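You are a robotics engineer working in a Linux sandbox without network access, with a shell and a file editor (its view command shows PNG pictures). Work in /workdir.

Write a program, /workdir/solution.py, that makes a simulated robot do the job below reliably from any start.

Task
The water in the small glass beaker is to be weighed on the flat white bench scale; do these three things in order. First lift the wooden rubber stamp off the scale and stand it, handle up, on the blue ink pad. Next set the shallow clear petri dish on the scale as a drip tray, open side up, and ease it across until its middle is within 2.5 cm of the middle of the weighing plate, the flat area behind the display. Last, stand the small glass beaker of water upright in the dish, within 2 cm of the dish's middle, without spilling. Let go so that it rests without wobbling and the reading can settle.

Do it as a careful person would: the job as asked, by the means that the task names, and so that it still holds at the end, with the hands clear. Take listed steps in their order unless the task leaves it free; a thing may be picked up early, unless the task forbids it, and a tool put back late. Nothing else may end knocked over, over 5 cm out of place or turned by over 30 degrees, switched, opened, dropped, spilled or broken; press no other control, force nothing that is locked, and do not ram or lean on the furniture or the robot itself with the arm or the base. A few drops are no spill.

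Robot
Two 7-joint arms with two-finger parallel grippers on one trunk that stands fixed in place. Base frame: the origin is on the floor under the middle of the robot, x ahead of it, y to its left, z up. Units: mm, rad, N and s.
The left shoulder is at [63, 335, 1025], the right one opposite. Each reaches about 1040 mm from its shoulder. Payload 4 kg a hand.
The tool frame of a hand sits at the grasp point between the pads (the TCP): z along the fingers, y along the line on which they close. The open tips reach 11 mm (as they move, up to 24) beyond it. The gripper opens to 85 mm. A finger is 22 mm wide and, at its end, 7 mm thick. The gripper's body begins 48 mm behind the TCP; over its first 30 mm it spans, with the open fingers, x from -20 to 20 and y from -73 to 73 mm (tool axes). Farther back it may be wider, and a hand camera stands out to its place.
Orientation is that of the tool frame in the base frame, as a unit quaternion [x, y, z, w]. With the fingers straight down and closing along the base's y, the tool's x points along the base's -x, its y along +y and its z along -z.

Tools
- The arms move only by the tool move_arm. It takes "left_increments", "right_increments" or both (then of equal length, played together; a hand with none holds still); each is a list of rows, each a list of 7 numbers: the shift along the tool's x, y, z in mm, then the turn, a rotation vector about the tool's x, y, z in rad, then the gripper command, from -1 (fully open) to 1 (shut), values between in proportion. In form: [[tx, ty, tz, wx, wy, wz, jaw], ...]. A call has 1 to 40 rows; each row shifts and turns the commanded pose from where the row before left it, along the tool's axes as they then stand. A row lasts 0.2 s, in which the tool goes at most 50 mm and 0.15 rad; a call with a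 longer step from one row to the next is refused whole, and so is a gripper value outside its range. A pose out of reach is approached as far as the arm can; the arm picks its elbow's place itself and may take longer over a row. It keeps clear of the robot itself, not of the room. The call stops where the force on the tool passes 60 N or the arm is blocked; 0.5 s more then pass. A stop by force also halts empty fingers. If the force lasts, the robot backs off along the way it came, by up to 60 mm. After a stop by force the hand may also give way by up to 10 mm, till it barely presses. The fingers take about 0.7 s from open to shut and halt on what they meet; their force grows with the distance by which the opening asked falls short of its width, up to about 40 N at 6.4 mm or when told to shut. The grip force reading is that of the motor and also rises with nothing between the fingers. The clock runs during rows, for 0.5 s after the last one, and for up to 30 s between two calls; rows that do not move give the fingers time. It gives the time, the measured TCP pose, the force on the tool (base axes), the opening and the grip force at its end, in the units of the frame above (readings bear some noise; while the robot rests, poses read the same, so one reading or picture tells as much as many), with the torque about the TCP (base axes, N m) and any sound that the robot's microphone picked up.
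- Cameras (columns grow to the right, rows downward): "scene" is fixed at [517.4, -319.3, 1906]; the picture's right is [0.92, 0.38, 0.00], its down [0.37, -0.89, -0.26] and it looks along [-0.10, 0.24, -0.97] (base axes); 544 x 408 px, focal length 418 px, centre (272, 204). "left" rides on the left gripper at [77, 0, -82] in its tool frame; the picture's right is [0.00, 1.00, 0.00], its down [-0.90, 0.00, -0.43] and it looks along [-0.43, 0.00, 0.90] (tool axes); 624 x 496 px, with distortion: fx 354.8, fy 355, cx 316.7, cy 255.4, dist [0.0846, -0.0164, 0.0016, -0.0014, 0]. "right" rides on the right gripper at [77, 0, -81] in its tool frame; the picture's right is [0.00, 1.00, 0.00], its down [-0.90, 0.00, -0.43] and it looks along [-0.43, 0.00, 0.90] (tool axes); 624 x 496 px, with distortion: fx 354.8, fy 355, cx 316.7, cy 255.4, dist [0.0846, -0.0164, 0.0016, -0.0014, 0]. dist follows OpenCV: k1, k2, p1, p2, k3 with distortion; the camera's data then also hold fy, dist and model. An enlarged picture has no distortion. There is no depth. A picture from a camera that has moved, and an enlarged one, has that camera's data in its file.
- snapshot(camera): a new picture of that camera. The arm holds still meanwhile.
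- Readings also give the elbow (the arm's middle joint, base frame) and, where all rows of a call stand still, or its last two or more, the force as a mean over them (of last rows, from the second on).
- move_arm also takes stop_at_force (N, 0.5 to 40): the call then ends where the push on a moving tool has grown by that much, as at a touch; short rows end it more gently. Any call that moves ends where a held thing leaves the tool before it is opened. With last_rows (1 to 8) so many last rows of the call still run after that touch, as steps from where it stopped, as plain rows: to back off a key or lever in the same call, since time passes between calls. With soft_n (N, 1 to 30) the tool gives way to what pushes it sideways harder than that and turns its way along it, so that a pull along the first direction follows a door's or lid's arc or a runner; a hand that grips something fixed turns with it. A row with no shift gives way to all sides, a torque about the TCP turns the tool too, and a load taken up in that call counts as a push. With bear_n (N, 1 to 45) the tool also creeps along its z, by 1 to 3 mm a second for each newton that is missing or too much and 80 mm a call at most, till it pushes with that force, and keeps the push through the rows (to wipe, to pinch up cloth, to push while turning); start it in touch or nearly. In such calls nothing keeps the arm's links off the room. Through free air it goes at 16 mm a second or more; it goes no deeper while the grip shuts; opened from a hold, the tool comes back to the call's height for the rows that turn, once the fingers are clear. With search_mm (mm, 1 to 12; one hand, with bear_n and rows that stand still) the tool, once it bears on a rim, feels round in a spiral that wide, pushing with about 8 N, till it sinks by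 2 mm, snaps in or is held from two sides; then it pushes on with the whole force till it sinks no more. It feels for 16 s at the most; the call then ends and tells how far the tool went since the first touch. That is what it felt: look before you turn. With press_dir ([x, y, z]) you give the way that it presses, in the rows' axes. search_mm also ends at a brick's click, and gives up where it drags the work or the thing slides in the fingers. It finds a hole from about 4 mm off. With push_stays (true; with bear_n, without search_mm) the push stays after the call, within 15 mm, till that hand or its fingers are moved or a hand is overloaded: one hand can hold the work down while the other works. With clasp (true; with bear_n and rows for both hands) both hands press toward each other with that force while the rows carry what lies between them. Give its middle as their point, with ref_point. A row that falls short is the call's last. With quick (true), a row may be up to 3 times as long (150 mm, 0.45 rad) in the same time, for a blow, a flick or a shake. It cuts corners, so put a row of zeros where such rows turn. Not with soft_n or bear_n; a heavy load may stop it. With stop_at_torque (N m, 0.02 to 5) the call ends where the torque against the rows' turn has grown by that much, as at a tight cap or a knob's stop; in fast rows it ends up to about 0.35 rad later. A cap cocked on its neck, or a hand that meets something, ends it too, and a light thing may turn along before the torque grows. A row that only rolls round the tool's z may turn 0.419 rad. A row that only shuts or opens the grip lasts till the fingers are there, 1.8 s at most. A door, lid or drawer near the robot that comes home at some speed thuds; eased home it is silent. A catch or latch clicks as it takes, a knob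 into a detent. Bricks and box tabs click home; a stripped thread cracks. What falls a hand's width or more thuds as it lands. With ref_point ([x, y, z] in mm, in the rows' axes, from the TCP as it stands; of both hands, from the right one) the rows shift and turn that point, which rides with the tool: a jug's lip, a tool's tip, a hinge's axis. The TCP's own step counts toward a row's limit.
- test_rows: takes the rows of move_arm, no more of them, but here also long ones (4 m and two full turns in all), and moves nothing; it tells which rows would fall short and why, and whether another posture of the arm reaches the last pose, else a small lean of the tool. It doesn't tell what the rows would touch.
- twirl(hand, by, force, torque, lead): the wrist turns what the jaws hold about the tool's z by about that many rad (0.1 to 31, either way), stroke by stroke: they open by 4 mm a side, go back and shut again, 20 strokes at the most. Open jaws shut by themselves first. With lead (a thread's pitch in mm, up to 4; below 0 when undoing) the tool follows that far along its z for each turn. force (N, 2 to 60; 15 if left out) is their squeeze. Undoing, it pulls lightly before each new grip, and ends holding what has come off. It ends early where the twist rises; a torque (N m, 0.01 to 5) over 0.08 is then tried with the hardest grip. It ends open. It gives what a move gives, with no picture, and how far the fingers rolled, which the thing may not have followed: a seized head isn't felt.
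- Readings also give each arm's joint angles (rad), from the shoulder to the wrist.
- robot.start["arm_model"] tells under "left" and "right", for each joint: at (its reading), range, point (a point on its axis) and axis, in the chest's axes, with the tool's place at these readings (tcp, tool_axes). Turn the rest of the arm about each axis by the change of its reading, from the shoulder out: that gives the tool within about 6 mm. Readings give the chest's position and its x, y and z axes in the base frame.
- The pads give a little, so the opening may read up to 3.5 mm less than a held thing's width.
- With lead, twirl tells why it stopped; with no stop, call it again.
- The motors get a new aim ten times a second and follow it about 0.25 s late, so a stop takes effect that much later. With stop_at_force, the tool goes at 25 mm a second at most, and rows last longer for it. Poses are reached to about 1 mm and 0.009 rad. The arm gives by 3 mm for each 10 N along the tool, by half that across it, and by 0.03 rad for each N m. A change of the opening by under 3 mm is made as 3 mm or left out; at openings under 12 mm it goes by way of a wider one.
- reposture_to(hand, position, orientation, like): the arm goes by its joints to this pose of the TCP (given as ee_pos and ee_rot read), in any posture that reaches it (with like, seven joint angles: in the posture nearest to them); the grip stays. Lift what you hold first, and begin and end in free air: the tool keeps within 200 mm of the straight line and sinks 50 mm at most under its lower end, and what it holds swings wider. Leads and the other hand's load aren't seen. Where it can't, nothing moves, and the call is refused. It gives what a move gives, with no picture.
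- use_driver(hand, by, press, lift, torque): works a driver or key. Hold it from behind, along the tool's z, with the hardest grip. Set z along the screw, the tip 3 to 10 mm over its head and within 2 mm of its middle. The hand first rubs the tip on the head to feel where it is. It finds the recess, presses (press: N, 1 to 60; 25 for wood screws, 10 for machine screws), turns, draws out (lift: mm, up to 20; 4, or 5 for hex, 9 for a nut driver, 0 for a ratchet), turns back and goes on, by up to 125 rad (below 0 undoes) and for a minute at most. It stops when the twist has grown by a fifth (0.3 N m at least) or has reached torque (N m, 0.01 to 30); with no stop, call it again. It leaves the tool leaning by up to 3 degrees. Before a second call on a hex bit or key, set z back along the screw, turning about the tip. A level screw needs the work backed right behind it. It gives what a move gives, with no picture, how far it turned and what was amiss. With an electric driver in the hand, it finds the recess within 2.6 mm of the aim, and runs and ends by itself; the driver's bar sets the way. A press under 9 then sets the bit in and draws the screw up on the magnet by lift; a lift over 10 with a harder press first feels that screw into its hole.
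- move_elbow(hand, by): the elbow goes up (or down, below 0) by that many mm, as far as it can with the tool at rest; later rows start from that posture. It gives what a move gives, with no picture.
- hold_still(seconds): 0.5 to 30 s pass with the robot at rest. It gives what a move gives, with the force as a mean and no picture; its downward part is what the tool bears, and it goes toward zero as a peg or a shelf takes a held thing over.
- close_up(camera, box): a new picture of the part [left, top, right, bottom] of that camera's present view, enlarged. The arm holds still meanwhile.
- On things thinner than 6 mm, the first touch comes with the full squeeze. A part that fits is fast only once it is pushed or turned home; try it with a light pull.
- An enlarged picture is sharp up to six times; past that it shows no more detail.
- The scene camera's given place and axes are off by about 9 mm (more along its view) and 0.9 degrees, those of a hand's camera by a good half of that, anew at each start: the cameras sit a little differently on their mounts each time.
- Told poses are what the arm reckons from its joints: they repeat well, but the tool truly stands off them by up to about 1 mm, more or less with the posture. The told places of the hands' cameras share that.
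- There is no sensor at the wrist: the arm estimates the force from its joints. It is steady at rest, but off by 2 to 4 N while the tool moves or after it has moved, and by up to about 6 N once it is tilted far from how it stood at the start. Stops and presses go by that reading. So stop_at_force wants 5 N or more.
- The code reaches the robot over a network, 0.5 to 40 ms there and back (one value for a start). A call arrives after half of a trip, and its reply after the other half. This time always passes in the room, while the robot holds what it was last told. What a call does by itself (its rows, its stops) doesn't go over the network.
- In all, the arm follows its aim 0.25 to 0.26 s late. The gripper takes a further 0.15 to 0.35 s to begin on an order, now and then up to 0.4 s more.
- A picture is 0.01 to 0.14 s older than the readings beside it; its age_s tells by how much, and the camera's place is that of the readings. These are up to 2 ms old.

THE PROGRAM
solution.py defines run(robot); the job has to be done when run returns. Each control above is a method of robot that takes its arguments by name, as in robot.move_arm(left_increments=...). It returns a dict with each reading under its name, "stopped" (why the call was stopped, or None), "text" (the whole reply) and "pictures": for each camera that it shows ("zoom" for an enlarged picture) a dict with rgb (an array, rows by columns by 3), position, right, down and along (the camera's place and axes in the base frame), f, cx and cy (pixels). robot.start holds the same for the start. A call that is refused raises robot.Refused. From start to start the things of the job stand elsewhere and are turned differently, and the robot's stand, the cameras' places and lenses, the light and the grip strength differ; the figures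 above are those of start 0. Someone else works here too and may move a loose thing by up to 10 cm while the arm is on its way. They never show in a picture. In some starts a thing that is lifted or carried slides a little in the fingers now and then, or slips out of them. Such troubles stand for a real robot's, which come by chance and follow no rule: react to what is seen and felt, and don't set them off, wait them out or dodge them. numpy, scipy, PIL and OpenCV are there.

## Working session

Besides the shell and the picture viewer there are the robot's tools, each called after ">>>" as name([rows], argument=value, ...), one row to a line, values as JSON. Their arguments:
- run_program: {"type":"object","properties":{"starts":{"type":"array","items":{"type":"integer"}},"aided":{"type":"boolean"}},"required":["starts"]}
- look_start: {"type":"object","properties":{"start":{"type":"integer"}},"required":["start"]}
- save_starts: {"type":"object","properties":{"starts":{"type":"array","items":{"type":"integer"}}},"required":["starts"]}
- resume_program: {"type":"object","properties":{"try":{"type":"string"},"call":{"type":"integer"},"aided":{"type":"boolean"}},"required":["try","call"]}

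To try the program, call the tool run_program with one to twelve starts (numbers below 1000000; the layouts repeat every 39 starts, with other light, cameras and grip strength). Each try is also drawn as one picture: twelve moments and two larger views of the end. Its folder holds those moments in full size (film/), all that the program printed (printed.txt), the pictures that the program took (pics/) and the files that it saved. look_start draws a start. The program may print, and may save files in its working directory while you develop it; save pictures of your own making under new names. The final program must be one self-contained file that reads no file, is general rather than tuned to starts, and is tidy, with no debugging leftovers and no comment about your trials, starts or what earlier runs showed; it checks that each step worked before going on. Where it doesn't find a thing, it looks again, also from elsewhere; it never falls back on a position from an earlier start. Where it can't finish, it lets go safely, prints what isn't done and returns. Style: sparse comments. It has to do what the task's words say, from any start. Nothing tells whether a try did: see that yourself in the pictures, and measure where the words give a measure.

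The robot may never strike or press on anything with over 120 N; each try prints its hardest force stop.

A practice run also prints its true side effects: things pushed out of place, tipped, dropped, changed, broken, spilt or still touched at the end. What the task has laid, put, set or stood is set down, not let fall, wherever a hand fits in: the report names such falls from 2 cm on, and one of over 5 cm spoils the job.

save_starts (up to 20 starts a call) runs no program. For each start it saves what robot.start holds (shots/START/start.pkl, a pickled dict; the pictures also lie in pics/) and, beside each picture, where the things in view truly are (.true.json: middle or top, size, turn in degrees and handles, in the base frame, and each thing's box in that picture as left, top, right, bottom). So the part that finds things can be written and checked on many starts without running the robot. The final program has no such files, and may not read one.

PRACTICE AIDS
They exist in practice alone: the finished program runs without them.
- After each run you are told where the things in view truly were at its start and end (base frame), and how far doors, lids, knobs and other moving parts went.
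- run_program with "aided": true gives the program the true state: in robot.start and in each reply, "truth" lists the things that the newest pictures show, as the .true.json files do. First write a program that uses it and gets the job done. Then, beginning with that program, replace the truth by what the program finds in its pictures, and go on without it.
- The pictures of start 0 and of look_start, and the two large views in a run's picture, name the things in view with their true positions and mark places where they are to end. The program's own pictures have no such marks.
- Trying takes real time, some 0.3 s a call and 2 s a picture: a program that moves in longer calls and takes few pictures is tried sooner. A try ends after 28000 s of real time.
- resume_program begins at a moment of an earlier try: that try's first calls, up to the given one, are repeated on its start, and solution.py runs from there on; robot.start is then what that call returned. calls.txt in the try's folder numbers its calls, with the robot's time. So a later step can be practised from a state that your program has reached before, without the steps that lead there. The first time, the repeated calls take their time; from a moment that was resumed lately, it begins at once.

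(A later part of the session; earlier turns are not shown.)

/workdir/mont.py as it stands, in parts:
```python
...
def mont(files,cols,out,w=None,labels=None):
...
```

>>> run_program(starts=[400,401,402,403,404,405,406,407,408,409,410,411], aided=false)

```text
start 400: the program ran to its end; ended at 170 s after 84 calls; force stops 0; side effects: none; picture: runs/033_start400/film.png
truly, at the start (base frame, mm): rubber stamp middle [695.0, -2.0, 966.0], turned 117.0 degrees; ink pad middle [581.0, -260.0, 916.0], turned -14.0 degrees; petri dish middle [552.0, 221.0, 917.0], turned -160.0 degrees; bench scale pan top [638.0, 0.0, 928.0], turned -90.0 degrees; small beaker middle [711.0, 240.0, 947.0], turned -38.0 degrees; bench scale tare button middle [534.0, -55.0, 929.0], slid to -0.0 (shut 0.0, open 2.0); bench scale middle [620.0, 0.0, 919.0], turned -90.0 degrees; sieve lid middle [680.0, 444.0, 972.0], turned -90.0 degrees; test sieve middle [680.0, 444.0, 944.0], turned -122.0 degrees; sieve pan middle [680.0, 444.0, 920.0], turned -90.0 degrees
truly, at the end (base frame, mm): rubber stamp middle [582.0, -263.0, 960.0], turned 166.0 degrees; ink pad middle [581.0, -260.0, 916.0], turned -14.0 degrees; petri dish middle [638.0, 1.0, 935.0], turned -177.0 degrees; bench scale pan top [638.0, 0.0, 928.0], turned -90.0 degrees; small beaker middle [638.0, 0.0, 969.0], turned -79.0 degrees; sieve lid middle [680.0, 444.0, 972.0], turned -90.0 degrees; test sieve middle [680.0, 444.0, 944.0], turned -122.0 degrees; sieve pan middle [680.0, 444.0, 920.0], turned -90.0 degrees; bench scale tare button middle [534.0, -55.0, 929.0], slid to -0.0 (shut 0.0, open 2.0)
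truly, parts that move: bench scale tare button slides from 0 (shut) to 2 (open) mm: -0 at the start, -0 to -0 on the way, -0 at the end
Done: the stamp stands on the ink pad, and the beaker in the dish on the scale.

start 401: the program ran to its end; ended at 175 s after 84 calls; force stops 0; side effects: none; picture: runs/033_start401/film.png
truly, at the start (base frame, mm): rubber stamp middle [511.0, 32.0, 966.0], turned -4.0 degrees; ink pad middle [501.0, -201.0, 916.0], turned 63.0 degrees; petri dish middle [514.0, 217.0, 917.0], turned 176.0 degrees; bench scale pan top [588.0, 0.0, 928.0], turned -90.0 degrees; small beaker middle [651.0, 167.0, 947.0], turned -21.0 degrees; bench scale tare button middle [484.0, -55.0, 929.0], slid to -0.0 (shut 0.0, open 2.0); bench scale middle [570.0, 0.0, 919.0], turned -90.0 degrees; long wing bolt middle [755.0, -137.0, 965.0], turned -70.0 degrees; long wing bolt middle [755.0, -198.0, 965.0], turned 4.0 degrees
truly, at the end (base frame, mm): rubber stamp middle [501.0, -201.0, 960.0], turned 63.0 degrees; ink pad middle [501.0, -201.0, 916.0], turned 63.0 degrees; petri dish middle [591.0, 1.0, 935.0], turned 163.0 degrees; bench scale pan top [588.0, 0.0, 928.0], turned -90.0 degrees; small beaker middle [591.0, 3.0, 969.0], turned -34.0 degrees; sieve lid middle [630.0, 444.0, 972.0], turned -90.0 degrees; test sieve middle [630.0, 444.0, 944.0], turned -122.0 degrees; sieve pan middle [630.0, 444.0, 920.0], turned -90.0 degrees; bench scale tare button middle [484.0, -55.0, 929.0], slid to -0.0 (shut 0.0, open 2.0); long wing bolt middle [756.0, -320.0, 965.0], turned 152.0 degrees; long wing bolt middle [756.0, -264.0, 965.0], turned 78.0 degrees; long wing bolt middle [755.0, -198.0, 965.0],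 turned 4.0 degrees; soil core middle [762.0, -452.0, 939.0], turned -105.0 degrees; bench scale middle [570.0, 0.0, 919.0], turned -90.0 degrees; long wing bolt middle [755.0, -137.0, 965.0], turned -70.0 degrees; long wing bolt middle [814.0, -322.0, 965.0], turned -171.0 degrees
truly, parts that move: bench scale tare button slides from 0 (shut) to 2 (open) mm: -0 at the start, -0 to -0 on the way, -0 at the end
Done: the stamp stands on the ink pad, and the beaker in the dish on the scale.

start 402: the program ran to its end; ended at 182 s after 94 calls; force stops 0; side effects: none; picture: runs/033_start402/film.png
truly, at the start (base frame, mm): rubber stamp middle [577.0, -33.0, 966.0], turned -148.0 degrees; ink pad middle [495.0, -307.0, 916.0], turned -1.0 degrees; petri dish middle [503.0, 159.0, 917.0], turned 24.0 degrees; bench scale pan top [588.0, -50.0, 928.0], turned -90.0 degrees; small beaker middle [612.0, 170.0, 947.0], turned 173.0 degrees; bench scale tare button middle [484.0, -105.0, 929.0], slid to -0.0 (shut 0.0, open 2.0); sieve lid middle [630.0, 394.0, 972.0], turned -90.0 degrees; test sieve middle [630.0, 394.0, 944.0], turned -122.0 degrees; sieve pan middle [630.0, 394.0, 920.0], turned -90.0 degrees; bench scale middle [570.0, -50.0, 919.0], turned -90.0 degrees
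truly, at the end (base frame, mm): rubber stamp middle [497.0, -308.0, 960.0], turned 179.0 degrees; ink pad middle [495.0, -307.0, 916.0], turned -1.0 degrees; petri dish middle [586.0, -51.0, 935.0], turned 6.0 degrees; bench scale pan top [588.0, -50.0, 928.0], turned -90.0 degrees; small beaker middle [585.0, -52.0, 969.0], turned 157.0 degrees; sieve lid middle [630.0, 394.0, 972.0], turned -90.0 degrees; test sieve middle [630.0, 394.0, 944.0], turned -122.0 degrees; bench scale tare button middle [484.0, -105.0, 929.0], slid to -0.0 (shut 0.0, open 2.0); sieve pan middle [630.0, 394.0, 920.0], turned -90.0 degrees; bench scale middle [570.0, -50.0, 919.0], turned -90.0 degrees
truly, parts that move: bench scale tare button slides from 0 (shut) to 2 (open) mm: -0 at the start, -0 to -0 on the way, -0 at the end
Done: the stamp stands on the ink pad, and the beaker in the dish on the scale.

start 403: the program ran to its end; ended at 180 s after 94 calls; force stops 0; side effects: none; picture: runs/033_start403/film.png
truly, at the start (base frame, mm): rubber stamp middle [630.0, 6.0, 966.0], turned -114.0 degrees; ink pad middle [637.0, -215.0, 916.0], turned 33.0 degrees; petri dish middle [604.0, 169.0, 917.0], turned 62.0 degrees; bench scale pan top [688.0, 0.0, 928.0], turned -90.0 degrees; small beaker middle [755.0, 229.0, 947.0], turned 22.0 degrees; bench scale tare button middle [584.0, -55.0, 929.0], slid to -0.0 (shut 0.0, open 2.0); bench scale middle [670.0, 0.0, 919.0], turned -90.0 degrees; sieve lid middle [730.0, 444.0, 972.0], turned -90.0 degrees
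truly, at the end (base frame, mm): rubber stamp middle [639.0, -218.0, 960.0], turned -147.0 degrees; ink pad middle [637.0, -215.0, 916.0], turned 33.0 degrees; petri dish middle [689.0, 0.0, 935.0], turned 47.0 degrees; bench scale pan top [688.0, 0.0, 928.0], turned -90.0 degrees; small beaker middle [690.0, -2.0, 969.0], turned 6.0 degrees; sieve lid middle [730.0, 444.0, 972.0], turned -90.0 degrees; bench scale tare button middle [584.0, -55.0, 929.0], slid to -0.0 (shut 0.0, open 2.0); test sieve middle [730.0, 444.0, 944.0], turned -122.0 degrees; sieve pan middle [730.0, 444.0, 920.0], turned -90.0 degrees
truly, parts that move: bench scale tare button slides from 0 (shut) to 2 (open) mm: -0 at the start, -0 to -0 on the way, -0 at the end
Done: the stamp stands on the ink pad, and the beaker in the dish on the scale.

start 404: the program ran to its end; ended at 174 s after 86 calls; force stops 0; side effects: none; picture: runs/033_start404/film.png
truly, at the start (base frame, mm): rubber stamp middle [560.0, 37.0, 966.0], turned -114.0 degrees; ink pad middle [499.0, -349.0, 916.0], turned -173.0 degrees; petri dish middle [503.0, 200.0, 917.0], turned -113.0 degrees; bench scale pan top [588.0, 0.0, 928.0], turned -90.0 degrees; small beaker middle [641.0, 182.0, 947.0], turned 118.0 degrees; bench scale tare button middle [484.0, -55.0, 929.0], slid to -0.0 (shut 0.0, open 2.0); bench scale middle [570.0, 0.0, 919.0], turned -90.0 degrees; sieve lid middle [630.0, 444.0, 972.0], turned -90.0 degrees; test sieve middle [630.0, 444.0, 944.0], turned -122.0 degrees; sieve pan middle [630.0, 444.0, 920.0], turned -90.0 degrees; long wing bolt middle [755.0, -137.0, 965.0], turned -70.0 degrees
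truly, at the end (base frame, mm): rubber stamp middle [501.0, -346.0, 960.0], turned -172.0 degrees; ink pad middle [499.0, -349.0, 916.0], turned -173.0 degrees; petri dish middle [585.0, 3.0, 935.0], turned -135.0 degrees; bench scale pan top [588.0, 0.0, 928.0], turned -90.0 degrees; small beaker middle [583.0, 4.0, 969.0], turned 102.0 degrees; sieve lid middle [630.0, 444.0, 972.0], turned -90.0 degrees; test sieve middle [630.0, 444.0, 944.0], turned -122.0 degrees; sieve pan middle [630.0, 444.0, 920.0], turned -90.0 degrees; bench scale tare button middle [484.0, -55.0, 929.0], slid to -0.0 (shut 0.0, open 2.0); long wing bolt middle [756.0, -320.0, 965.0], turned 152.0 degrees; long wing bolt middle [756.0, -264.0, 965.0], turned 78.0 degrees; long wing bolt middle [755.0, -198.0, 965.0], turned 4.0 degrees; soil core middle [762.0, -452.0, 939.0], turned -105.0 degrees; bench scale middle [570.0, 0.0, 919.0], turned -90.0 degrees; long wing bolt middle [755.0, -137.0, 965.0], turned -70.0 degrees
truly, parts that move: bench scale tare button slides from 0 (shut) to 2 (open) mm: -0 at the start, -0 to -0 on the way, -0 at the end
Done: the stamp stands on the ink pad, and the beaker in the dish on the scale.

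start 405: the program ran to its end; ended at 169 s after 84 calls; force stops 0; side effects: none; picture: runs/033_start405/film.png
truly, at the start (base frame, mm): rubber stamp middle [565.0, -34.0, 966.0], turned -133.0 degrees; ink pad middle [596.0, -307.0, 916.0], turned -115.0 degrees; petri dish middle [539.0, 153.0, 917.0], turned 104.0 degrees; bench scale pan top [588.0, -50.0, 928.0], turned -90.0 degrees; small beaker middle [670.0, 113.0, 947.0], turned 98.0 degrees; bench scale tare button middle [484.0, -105.0, 929.0], slid to -0.0 (shut 0.0, open 2.0); bench scale middle [570.0, -50.0, 919.0], turned -90.0 degrees; sieve lid middle [630.0, 394.0, 972.0], turned -90.0 degrees; test sieve middle [630.0, 394.0, 944.0], turned -122.0 degrees
truly, at the end (base frame, mm): rubber stamp middle [595.0, -306.0, 960.0], turned -115.0 degrees; ink pad middle [596.0, -307.0, 916.0], turned -115.0 degrees; petri dish middle [591.0, -51.0, 935.0], turned 93.0 degrees; bench scale pan top [588.0, -50.0, 928.0], turned -90.0 degrees; small beaker middle [592.0, -52.0, 969.0], turned 85.0 degrees; sieve lid middle [630.0, 394.0, 972.0], turned -90.0 degrees; test sieve middle [630.0, 394.0, 944.0], turned -122.0 degrees; bench scale tare button middle [484.0, -105.0, 929.0], slid to -0.0 (shut 0.0, open 2.0); sieve pan middle [630.0, 394.0, 920.0], turned -90.0 degrees; long wing bolt middle [756.0, -314.0, 965.0], turned 78.0 degrees; long wing bolt middle [756.0, -370.0, 965.0], turned 152.0 degrees; bench scale middle [570.0, -50.0, 919.0], turned -90.0 degrees; long wing bolt middle [755.0, -248.0, 965.0], turned 4.0 degrees; long wing bolt middle [755.0, -187.0, 965.0], turned -70.0 degrees
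truly, parts that move: bench scale tare button slides from 0 (shut) to 2 (open) mm: -0 at the start, -0 to -0 on the way, -0 at the end
Done: the stamp stands on the ink pad, and the beaker in the dish on the scale.

start 406: the program ran to its end; ended at 203 s after 117 calls; force stops 0; side effects: none; picture: runs/033_start406/film.png
truly, at the start (base frame, mm): rubber stamp middle [587.0, -42.0, 966.0], turned 20.0 degrees; ink pad middle [554.0, -340.0, 916.0], turned 152.0 degrees; petri dish middle [504.0, 176.0, 917.0], turned -97.0 degrees; bench scale pan top [588.0, 0.0, 928.0], turned -90.0 degrees; small beaker middle [612.0, 153.0, 947.0], turned 84.0 degrees; bench scale tare button middle [484.0, -55.0, 929.0], slid to -0.0 (shut 0.0, open 2.0); bench scale middle [570.0, 0.0, 919.0], turned -90.0 degrees; long wing bolt middle [755.0, -137.0, 965.0], turned -70.0 degrees; long wing bolt middle [755.0, -198.0, 965.0], turned 4.0 degrees; long wing bolt middle [756.0, -264.0, 965.0], turned 78.0 degrees; long wing bolt middle [756.0, -320.0, 965.0], turned 152.0 degrees; long wing bolt middle [815.0, -134.0, 965.0], turned -33.0 degrees; long wing bolt middle [815.0, -201.0, 965.0], turned 41.0 degrees; long bolt tray middle [785.0, -230.0, 918.0], turned -90.0 degrees; long wing bolt middle [814.0, -261.0, 965.0], turned 115.0 degrees; long wing bolt middle [814.0, -322.0, 965.0], turned -171.0 degrees
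truly, at the end (base frame, mm): rubber stamp middle [552.0, -344.0, 960.0], turned -31.0 degrees; ink pad middle [554.0, -340.0, 916.0], turned 152.0 degrees; petri dish middle [588.0, -1.0, 935.0], turned -112.0 degrees; bench scale pan top [588.0, 0.0, 928.0], turned -90.0 degrees; small beaker middle [591.0, -2.0, 969.0], turned 74.0 degrees; sieve lid middle [630.0, 444.0, 972.0], turned -90.0 degrees; test sieve middle [630.0, 444.0, 944.0], turned -122.0 degrees; sieve pan middle [630.0, 444.0, 920.0], turned -90.0 degrees; bench scale tare button middle [484.0, -55.0, 929.0], slid to -0.0 (shut 0.0, open 2.0); long wing bolt middle [756.0, -320.0, 965.0], turned 152.0 degrees; long wing bolt middle [756.0, -264.0, 965.0], turned 78.0 degrees; long wing bolt middle [755.0, -198.0, 965.0], turned 4.0 degrees; bench scale middle [570.0, 0.0, 919.0], turned -90.0 degrees; long wing bolt middle [755.0, -137.0, 965.0], turned -70.0 degrees
truly, parts that move: bench scale tare button slides from 0 (shut) to 2 (open) mm: -0 at the start, -0 to -0 on the way, -0 at the end
Done: the stamp stands on the ink pad, and the beaker in the dish on the scale.

start 407: the program ran to its end; ended at 172 s after 86 calls; force stops 0; side effects: none; picture: runs/033_start407/film.png
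truly, at the start (base frame, mm): rubber stamp middle [597.0, 10.0, 966.0], turned 54.0 degrees; ink pad middle [650.0, -277.0, 916.0], turned 12.0 degrees; petri dish middle [574.0, 280.0, 917.0], turned 14.0 degrees; bench scale pan top [638.0, 50.0, 928.0], turned -90.0 degrees; small beaker middle [714.0, 236.0, 947.0], turned 85.0 degrees; bench scale tare button middle [534.0, -5.0, 929.0], slid to -0.0 (shut 0.0, open 2.0); bench scale middle [620.0, 50.0, 919.0], turned -90.0 degrees; long wing bolt middle [805.0, -87.0, 965.0], turned -70.0 degrees; long wing bolt middle [805.0, -148.0, 965.0], turned 4.0 degrees; long wing bolt middle [806.0, -214.0, 965.0], turned 78.0 degrees; long wing bolt middle [806.0, -270.0, 965.0], turned 152.0 degrees; sieve lid middle [680.0, 494.0, 972.0], turned -90.0 degrees; long wing bolt middle [865.0, -84.0, 965.0], turned -33.0 degrees; long wing bolt middle [865.0, -151.0, 965.0], turned 41.0 degrees; long bolt tray middle [835.0, -180.0, 918.0], turned -90.0 degrees
truly, at the end (base frame, mm): rubber stamp middle [667.0, -282.0, 960.0], turned 4.0 degrees; ink pad middle [650.0, -277.0, 916.0], turned 12.0 degrees; petri dish middle [638.0, 54.0, 935.0], turned -11.0 degrees; bench scale pan top [638.0, 50.0, 928.0], turned -90.0 degrees; small beaker middle [636.0, 55.0, 969.0], turned 72.0 degrees; sieve lid middle [680.0, 494.0, 972.0], turned -90.0 degrees; test sieve middle [680.0, 494.0, 944.0], turned -122.0 degrees; sieve pan middle [680.0, 494.0, 920.0], turned -90.0 degrees; bench scale tare button middle [534.0, -5.0, 929.0], slid to -0.0 (shut 0.0, open 2.0); bench scale middle [620.0, 50.0, 919.0], turned -90.0 degrees; long wing bolt middle [806.0, -270.0, 965.0], turned 152.0 degrees
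truly, parts that move: bench scale tare button slides from 0 (shut) to 2 (open) mm: -0 at the start, -0 to -0 on the way, -0 at the end
Done: the stamp stands on the ink pad, and the beaker in the dish on the scale.

start 408: the program ran to its end; ended at 179 s after 96 calls; force stops 0; side effects: none; picture: runs/033_start408/film.png
truly, at the start (base frame, mm): rubber stamp middle [603.0, 3.0, 966.0], turned -130.0 degrees; ink pad middle [589.0, -160.0, 916.0], turned 118.0 degrees; petri dish middle [520.0, 240.0, 917.0], turned -90.0 degrees; bench scale pan top [588.0, 50.0, 928.0], turned -90.0 degrees; small beaker middle [639.0, 289.0, 947.0], turned 102.0 degrees; bench scale tare button middle [484.0, -5.0, 929.0], slid to -0.0 (shut 0.0, open 2.0); bench scale middle [570.0, 50.0, 919.0], turned -90.0 degrees; sieve lid middle [630.0, 494.0, 972.0], turned -90.0 degrees; test sieve middle [630.0, 494.0, 944.0], turned -122.0 degrees; sieve pan middle [630.0, 494.0, 920.0], turned -90.0 degrees
truly, at the end (base frame, mm): rubber stamp middle [588.0, -158.0, 960.0], turned -55.0 degrees; ink pad middle [589.0, -160.0, 916.0], turned 118.0 degrees; petri dish middle [593.0, 50.0, 935.0], turned -134.0 degrees; bench scale pan top [588.0, 50.0, 928.0], turned -90.0 degrees; small beaker middle [591.0, 52.0, 969.0], turned 83.0 degrees; sieve lid middle [630.0, 494.0, 972.0], turned -90.0 degrees; test sieve middle [630.0, 494.0, 944.0], turned -122.0 degrees; sieve pan middle [630.0, 494.0, 920.0], turned -90.0 degrees; bench scale middle [570.0, 50.0, 919.0], turned -90.0 degrees; bench scale tare button middle [484.0, -5.0, 929.0], slid to -0.0 (shut 0.0, open 2.0); long wing bolt middle [755.0, -148.0, 965.0], turned 4.0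 degrees
truly, parts that move: bench scale tare button slides from 0 (shut) to 2 (open) mm: -0 at the start, -0 to -0 on the way, -0 at the end
Done: the stamp stands on the ink pad, and the beaker in the dish on the scale.

start 409: the program ran to its end; ended at 173 s after 84 calls; force stops 0; side effects: none; picture: runs/033_start409/film.png
truly, at the start (base frame, mm): rubber stamp middle [683.0, 22.0, 966.0], turned 171.0 degrees; ink pad middle [610.0, -236.0, 916.0], turned 52.0 degrees; petri dish middle [634.0, 212.0, 917.0], turned -142.0 degrees; bench scale pan top [688.0, 0.0, 928.0], turned -90.0 degrees; small beaker middle [772.0, 253.0, 947.0], turned -78.0 degrees; bench scale tare button middle [584.0, -55.0, 929.0], slid to -0.0 (shut 0.0, open 2.0); bench scale middle [670.0, 0.0, 919.0], turned -90.0 degrees; sieve lid middle [730.0, 444.0, 972.0], turned -90.0 degrees; test sieve middle [730.0, 444.0, 944.0], turned -122.0 degrees; long wing bolt middle [855.0, -137.0, 965.0], turned -70.0 degrees; long wing bolt middle [855.0, -198.0, 965.0], turned 4.0 degrees; sieve pan middle [730.0, 444.0, 920.0], turned -90.0 degrees
truly, at the end (base frame, mm): rubber stamp middle [610.0, -235.0, 960.0], turned -131.0 degrees; ink pad middle [610.0, -236.0, 916.0], turned 52.0 degrees; petri dish middle [686.0, 4.0, 935.0], turned -163.0 degrees; bench scale pan top [688.0, 0.0, 928.0], turned -90.0 degrees; small beaker middle [688.0, 5.0, 969.0], turned -142.0 degrees; sieve lid middle [730.0, 444.0, 972.0], turned -90.0 degrees; bench scale tare button middle [584.0, -55.0, 929.0], slid to -0.0 (shut 0.0, open 2.0); test sieve middle [730.0, 444.0, 944.0], turned -122.0 degrees; sieve pan middle [730.0, 444.0, 920.0],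 turned -90.0 degrees
truly, parts that move: bench scale tare button slides from 0 (shut) to 2 (open) mm: -0 at the start, -0 to -0 on the way, -0 at the end
Done: the stamp stands on the ink pad, and the beaker in the dish on the scale.

start 410: the program ran to its end; ended at 168 s after 84 calls; force stops 0; side effects: none; picture: runs/033_start410/film.png
truly, at the start (base frame, mm): rubber stamp middle [580.0, -98.0, 966.0], turned -27.0 degrees; ink pad middle [528.0, -254.0, 916.0], turned -66.0 degrees; petri dish middle [528.0, 167.0, 917.0], turned -40.0 degrees; bench scale pan top [588.0, -50.0, 928.0], turned -90.0 degrees; small beaker middle [666.0, 131.0, 947.0], turned 178.0 degrees; bench scale tare button middle [484.0, -105.0, 929.0], slid to -0.0 (shut 0.0, open 2.0); bench scale middle [570.0, -50.0, 919.0], turned -90.0 degrees; sieve lid middle [630.0, 394.0, 972.0], turned -90.0 degrees
truly, at the end (base frame, mm): rubber stamp middle [530.0, -253.0, 960.0], turned -68.0 degrees; ink pad middle [528.0, -254.0, 916.0], turned -66.0 degrees; petri dish middle [591.0, -51.0, 935.0], turned -51.0 degrees; bench scale pan top [588.0, -50.0, 928.0], turned -90.0 degrees; small beaker middle [592.0, -51.0, 969.0], turned 164.0 degrees; sieve lid middle [630.0, 394.0, 972.0], turned -90.0 degrees; test sieve middle [630.0, 394.0, 944.0], turned -122.0 degrees; sieve pan middle [630.0, 394.0, 920.0], turned -90.0 degrees; bench scale tare button middle [484.0, -105.0, 929.0], slid to -0.0 (shut 0.0, open 2.0); long wing bolt middle [756.0, -314.0, 965.0], turned 78.0 degrees; long wing bolt middle [756.0, -370.0, 965.0], turned 152.0 degrees; bench scale middle [570.0, -50.0, 919.0], turned -90.0 degrees; long wing bolt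 middle [755.0, -248.0, 965.0], turned 4.0 degrees; long wing bolt middle [755.0, -187.0, 965.0], turned -70.0 degrees; soil core middle [762.0, -502.0, 939.0], turned -105.0 degrees
truly, parts that move: bench scale tare button slides from 0 (shut) to 2 (open) mm: -0 at the start, -0 to -0 on the way, -0 at the end
Done: the stamp stands on the ink pad, and the beaker in the dish on the scale.

start 411: the program ran to its end; ended at 197 s after 96 calls; force stops 0; side effects: none; picture: runs/033_start411/film.png
truly, at the start (base frame, mm): rubber stamp middle [754.0, 52.0, 966.0], turned -143.0 degrees; ink pad middle [586.0, -226.0, 916.0], turned 121.0 degrees; petri dish middle [606.0, 275.0, 917.0], turned 49.0 degrees; bench scale pan top [688.0, 50.0, 928.0], turned -90.0 degrees; small beaker middle [759.0, 218.0, 947.0], turned 115.0 degrees; bench scale tare button middle [584.0, -5.0, 929.0], slid to -0.0 (shut 0.0, open 2.0); bench scale middle [670.0, 50.0, 919.0], turned -90.0 degrees
truly, at the end (base frame, mm): rubber stamp middle [586.0, -236.0, 960.0], turned 122.0 degrees; ink pad middle [586.0, -226.0, 916.0], turned 121.0 degrees; petri dish middle [686.0, 52.0, 935.0], turned 29.0 degrees; bench scale pan top [688.0, 50.0, 928.0], turned -90.0 degrees; small beaker middle [685.0, 51.0, 969.0], turned 104.0 degrees; sieve lid middle [730.0, 494.0, 972.0], turned -90.0 degrees; test sieve middle [730.0, 494.0, 944.0], turned -122.0 degrees; sieve pan middle [730.0, 494.0, 920.0], turned -90.0 degrees; bench scale tare button middle [584.0, -5.0, 929.0], slid to -0.0 (shut 0.0, open 2.0)
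truly, parts that move: bench scale tare button slides from 0 (shut) to 2 (open) mm: -0 at the start, -0 to -0 on the way, -0 at the end
Done: the stamp stands on the ink pad, and the beaker in the dish on the scale.
```

View /workdir/runs/033_start407/film.png

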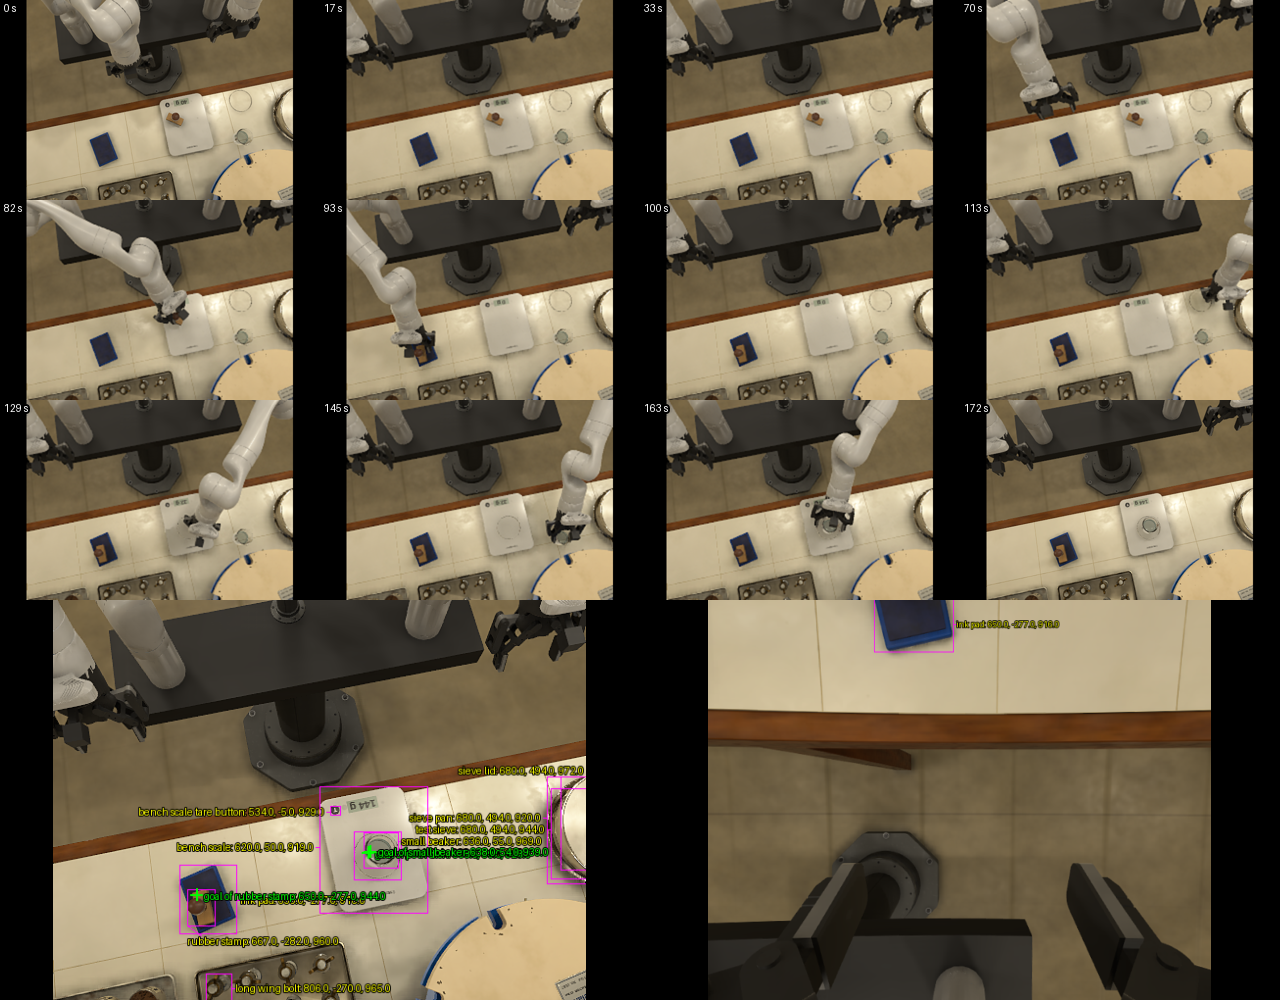

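```bash
cd /workdir && ls runs/033_start406 runs/033_start406/pics | head -80 | tr '\n' ' '; echo; sed -n 1,5p runs/033_start406/calls.txt; cat mont.py
```

```text
runs/033_start406: calls.txt film film.png pics printed.txt solution.py  runs/033_start406/pics: 000_left.json 000_left.png 000_right.json 000_right.png 000_scene.json 000_scene.png 005_right.json 005_right.png 007_right.json 007_right.png 014_left.json 014_left.png 016_left.json 016_left.png 020_left.json 020_left.png 023_left.json 023_left.png 026_right.json 026_right.png 030_right.json 030_right.png 032_right.json 032_right.png 035_right.json 035_right.png 042_right.json 042_right.png 045_right.json 045_right.png 052_right.json 052_right.png 058_left.json 058_left.png 061_left.json 061_left.png 066_left.json 066_left.png 070_left.json 070_left.png 073_left.json 073_left.png 075_left.json 075_left.png 087_left.json 087_left.png 089_left.json 089_left.png 094_left.json 094_left.png 096_left.json 096_left.png 098_left.json 098_left.png 116_left.json 116_left.png 119_left.json 119_left.png 121_left.json 121_left.png 123_left.json 123_left.png 129_left.json 129_left.png 138_left.json 138_left.png 
1 2.5 s move_arm
2 9.8 s move_arm
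3 11.9 s move_arm
4 11.9 s snapshot
5 13.7 s move_arm
import sys,cv2,numpy as np
def mont(files,cols,out,w=None,labels=None):
    ims=[cv2.imread(f) if isinstance(f,str) else f for f in files]
    if w: ims=[cv2.resize(i,(w,int(i.shape[0]*w/i.shape[1])),interpolation=cv2.INTER_AREA if w<i.shape[1] else cv2.INTER_CUBIC) for i in ims]
    H=max(i.shape[0] for i in ims);W=max(i.shape[1] for i in ims)
    rows=(len(ims)+cols-1)//cols
    M=np.zeros((rows*H,cols*W,3),np.uint8)
    for k,i in enumerate(ims):
        i=i.copy()
        if labels: cv2.putText(i,str(labels[k]),(4,16),cv2.FONT_HERSHEY_SIMPLEX,0.55,(0,255,255),2)
        M[k//cols*H:k//cols*H+i.shape[0],k%cols*W:k%cols*W+i.shape[1]]=i
    cv2.imwrite(out,M)
```

```bash
cd /workdir && python - <<'E'
import glob
from mont import mont
fs=[]
for s in (407,411):
    r=sorted(glob.glob(f'runs/033_start{s}/pics/*_right.png'))
    fs+=r[-4:]
l=sorted(glob.glob('runs/033_start406/pics/*_left.png'))
fs+=[f for f in l if f.split('/')[-1][:3] in ('058','061','066','075','087','089','098','116')]
mont(fs,4,'v/a.png',w=400,labels=[f.split('start')[1].replace('/pics/',' ') for f in fs])
E
```

```text
(no output)
```

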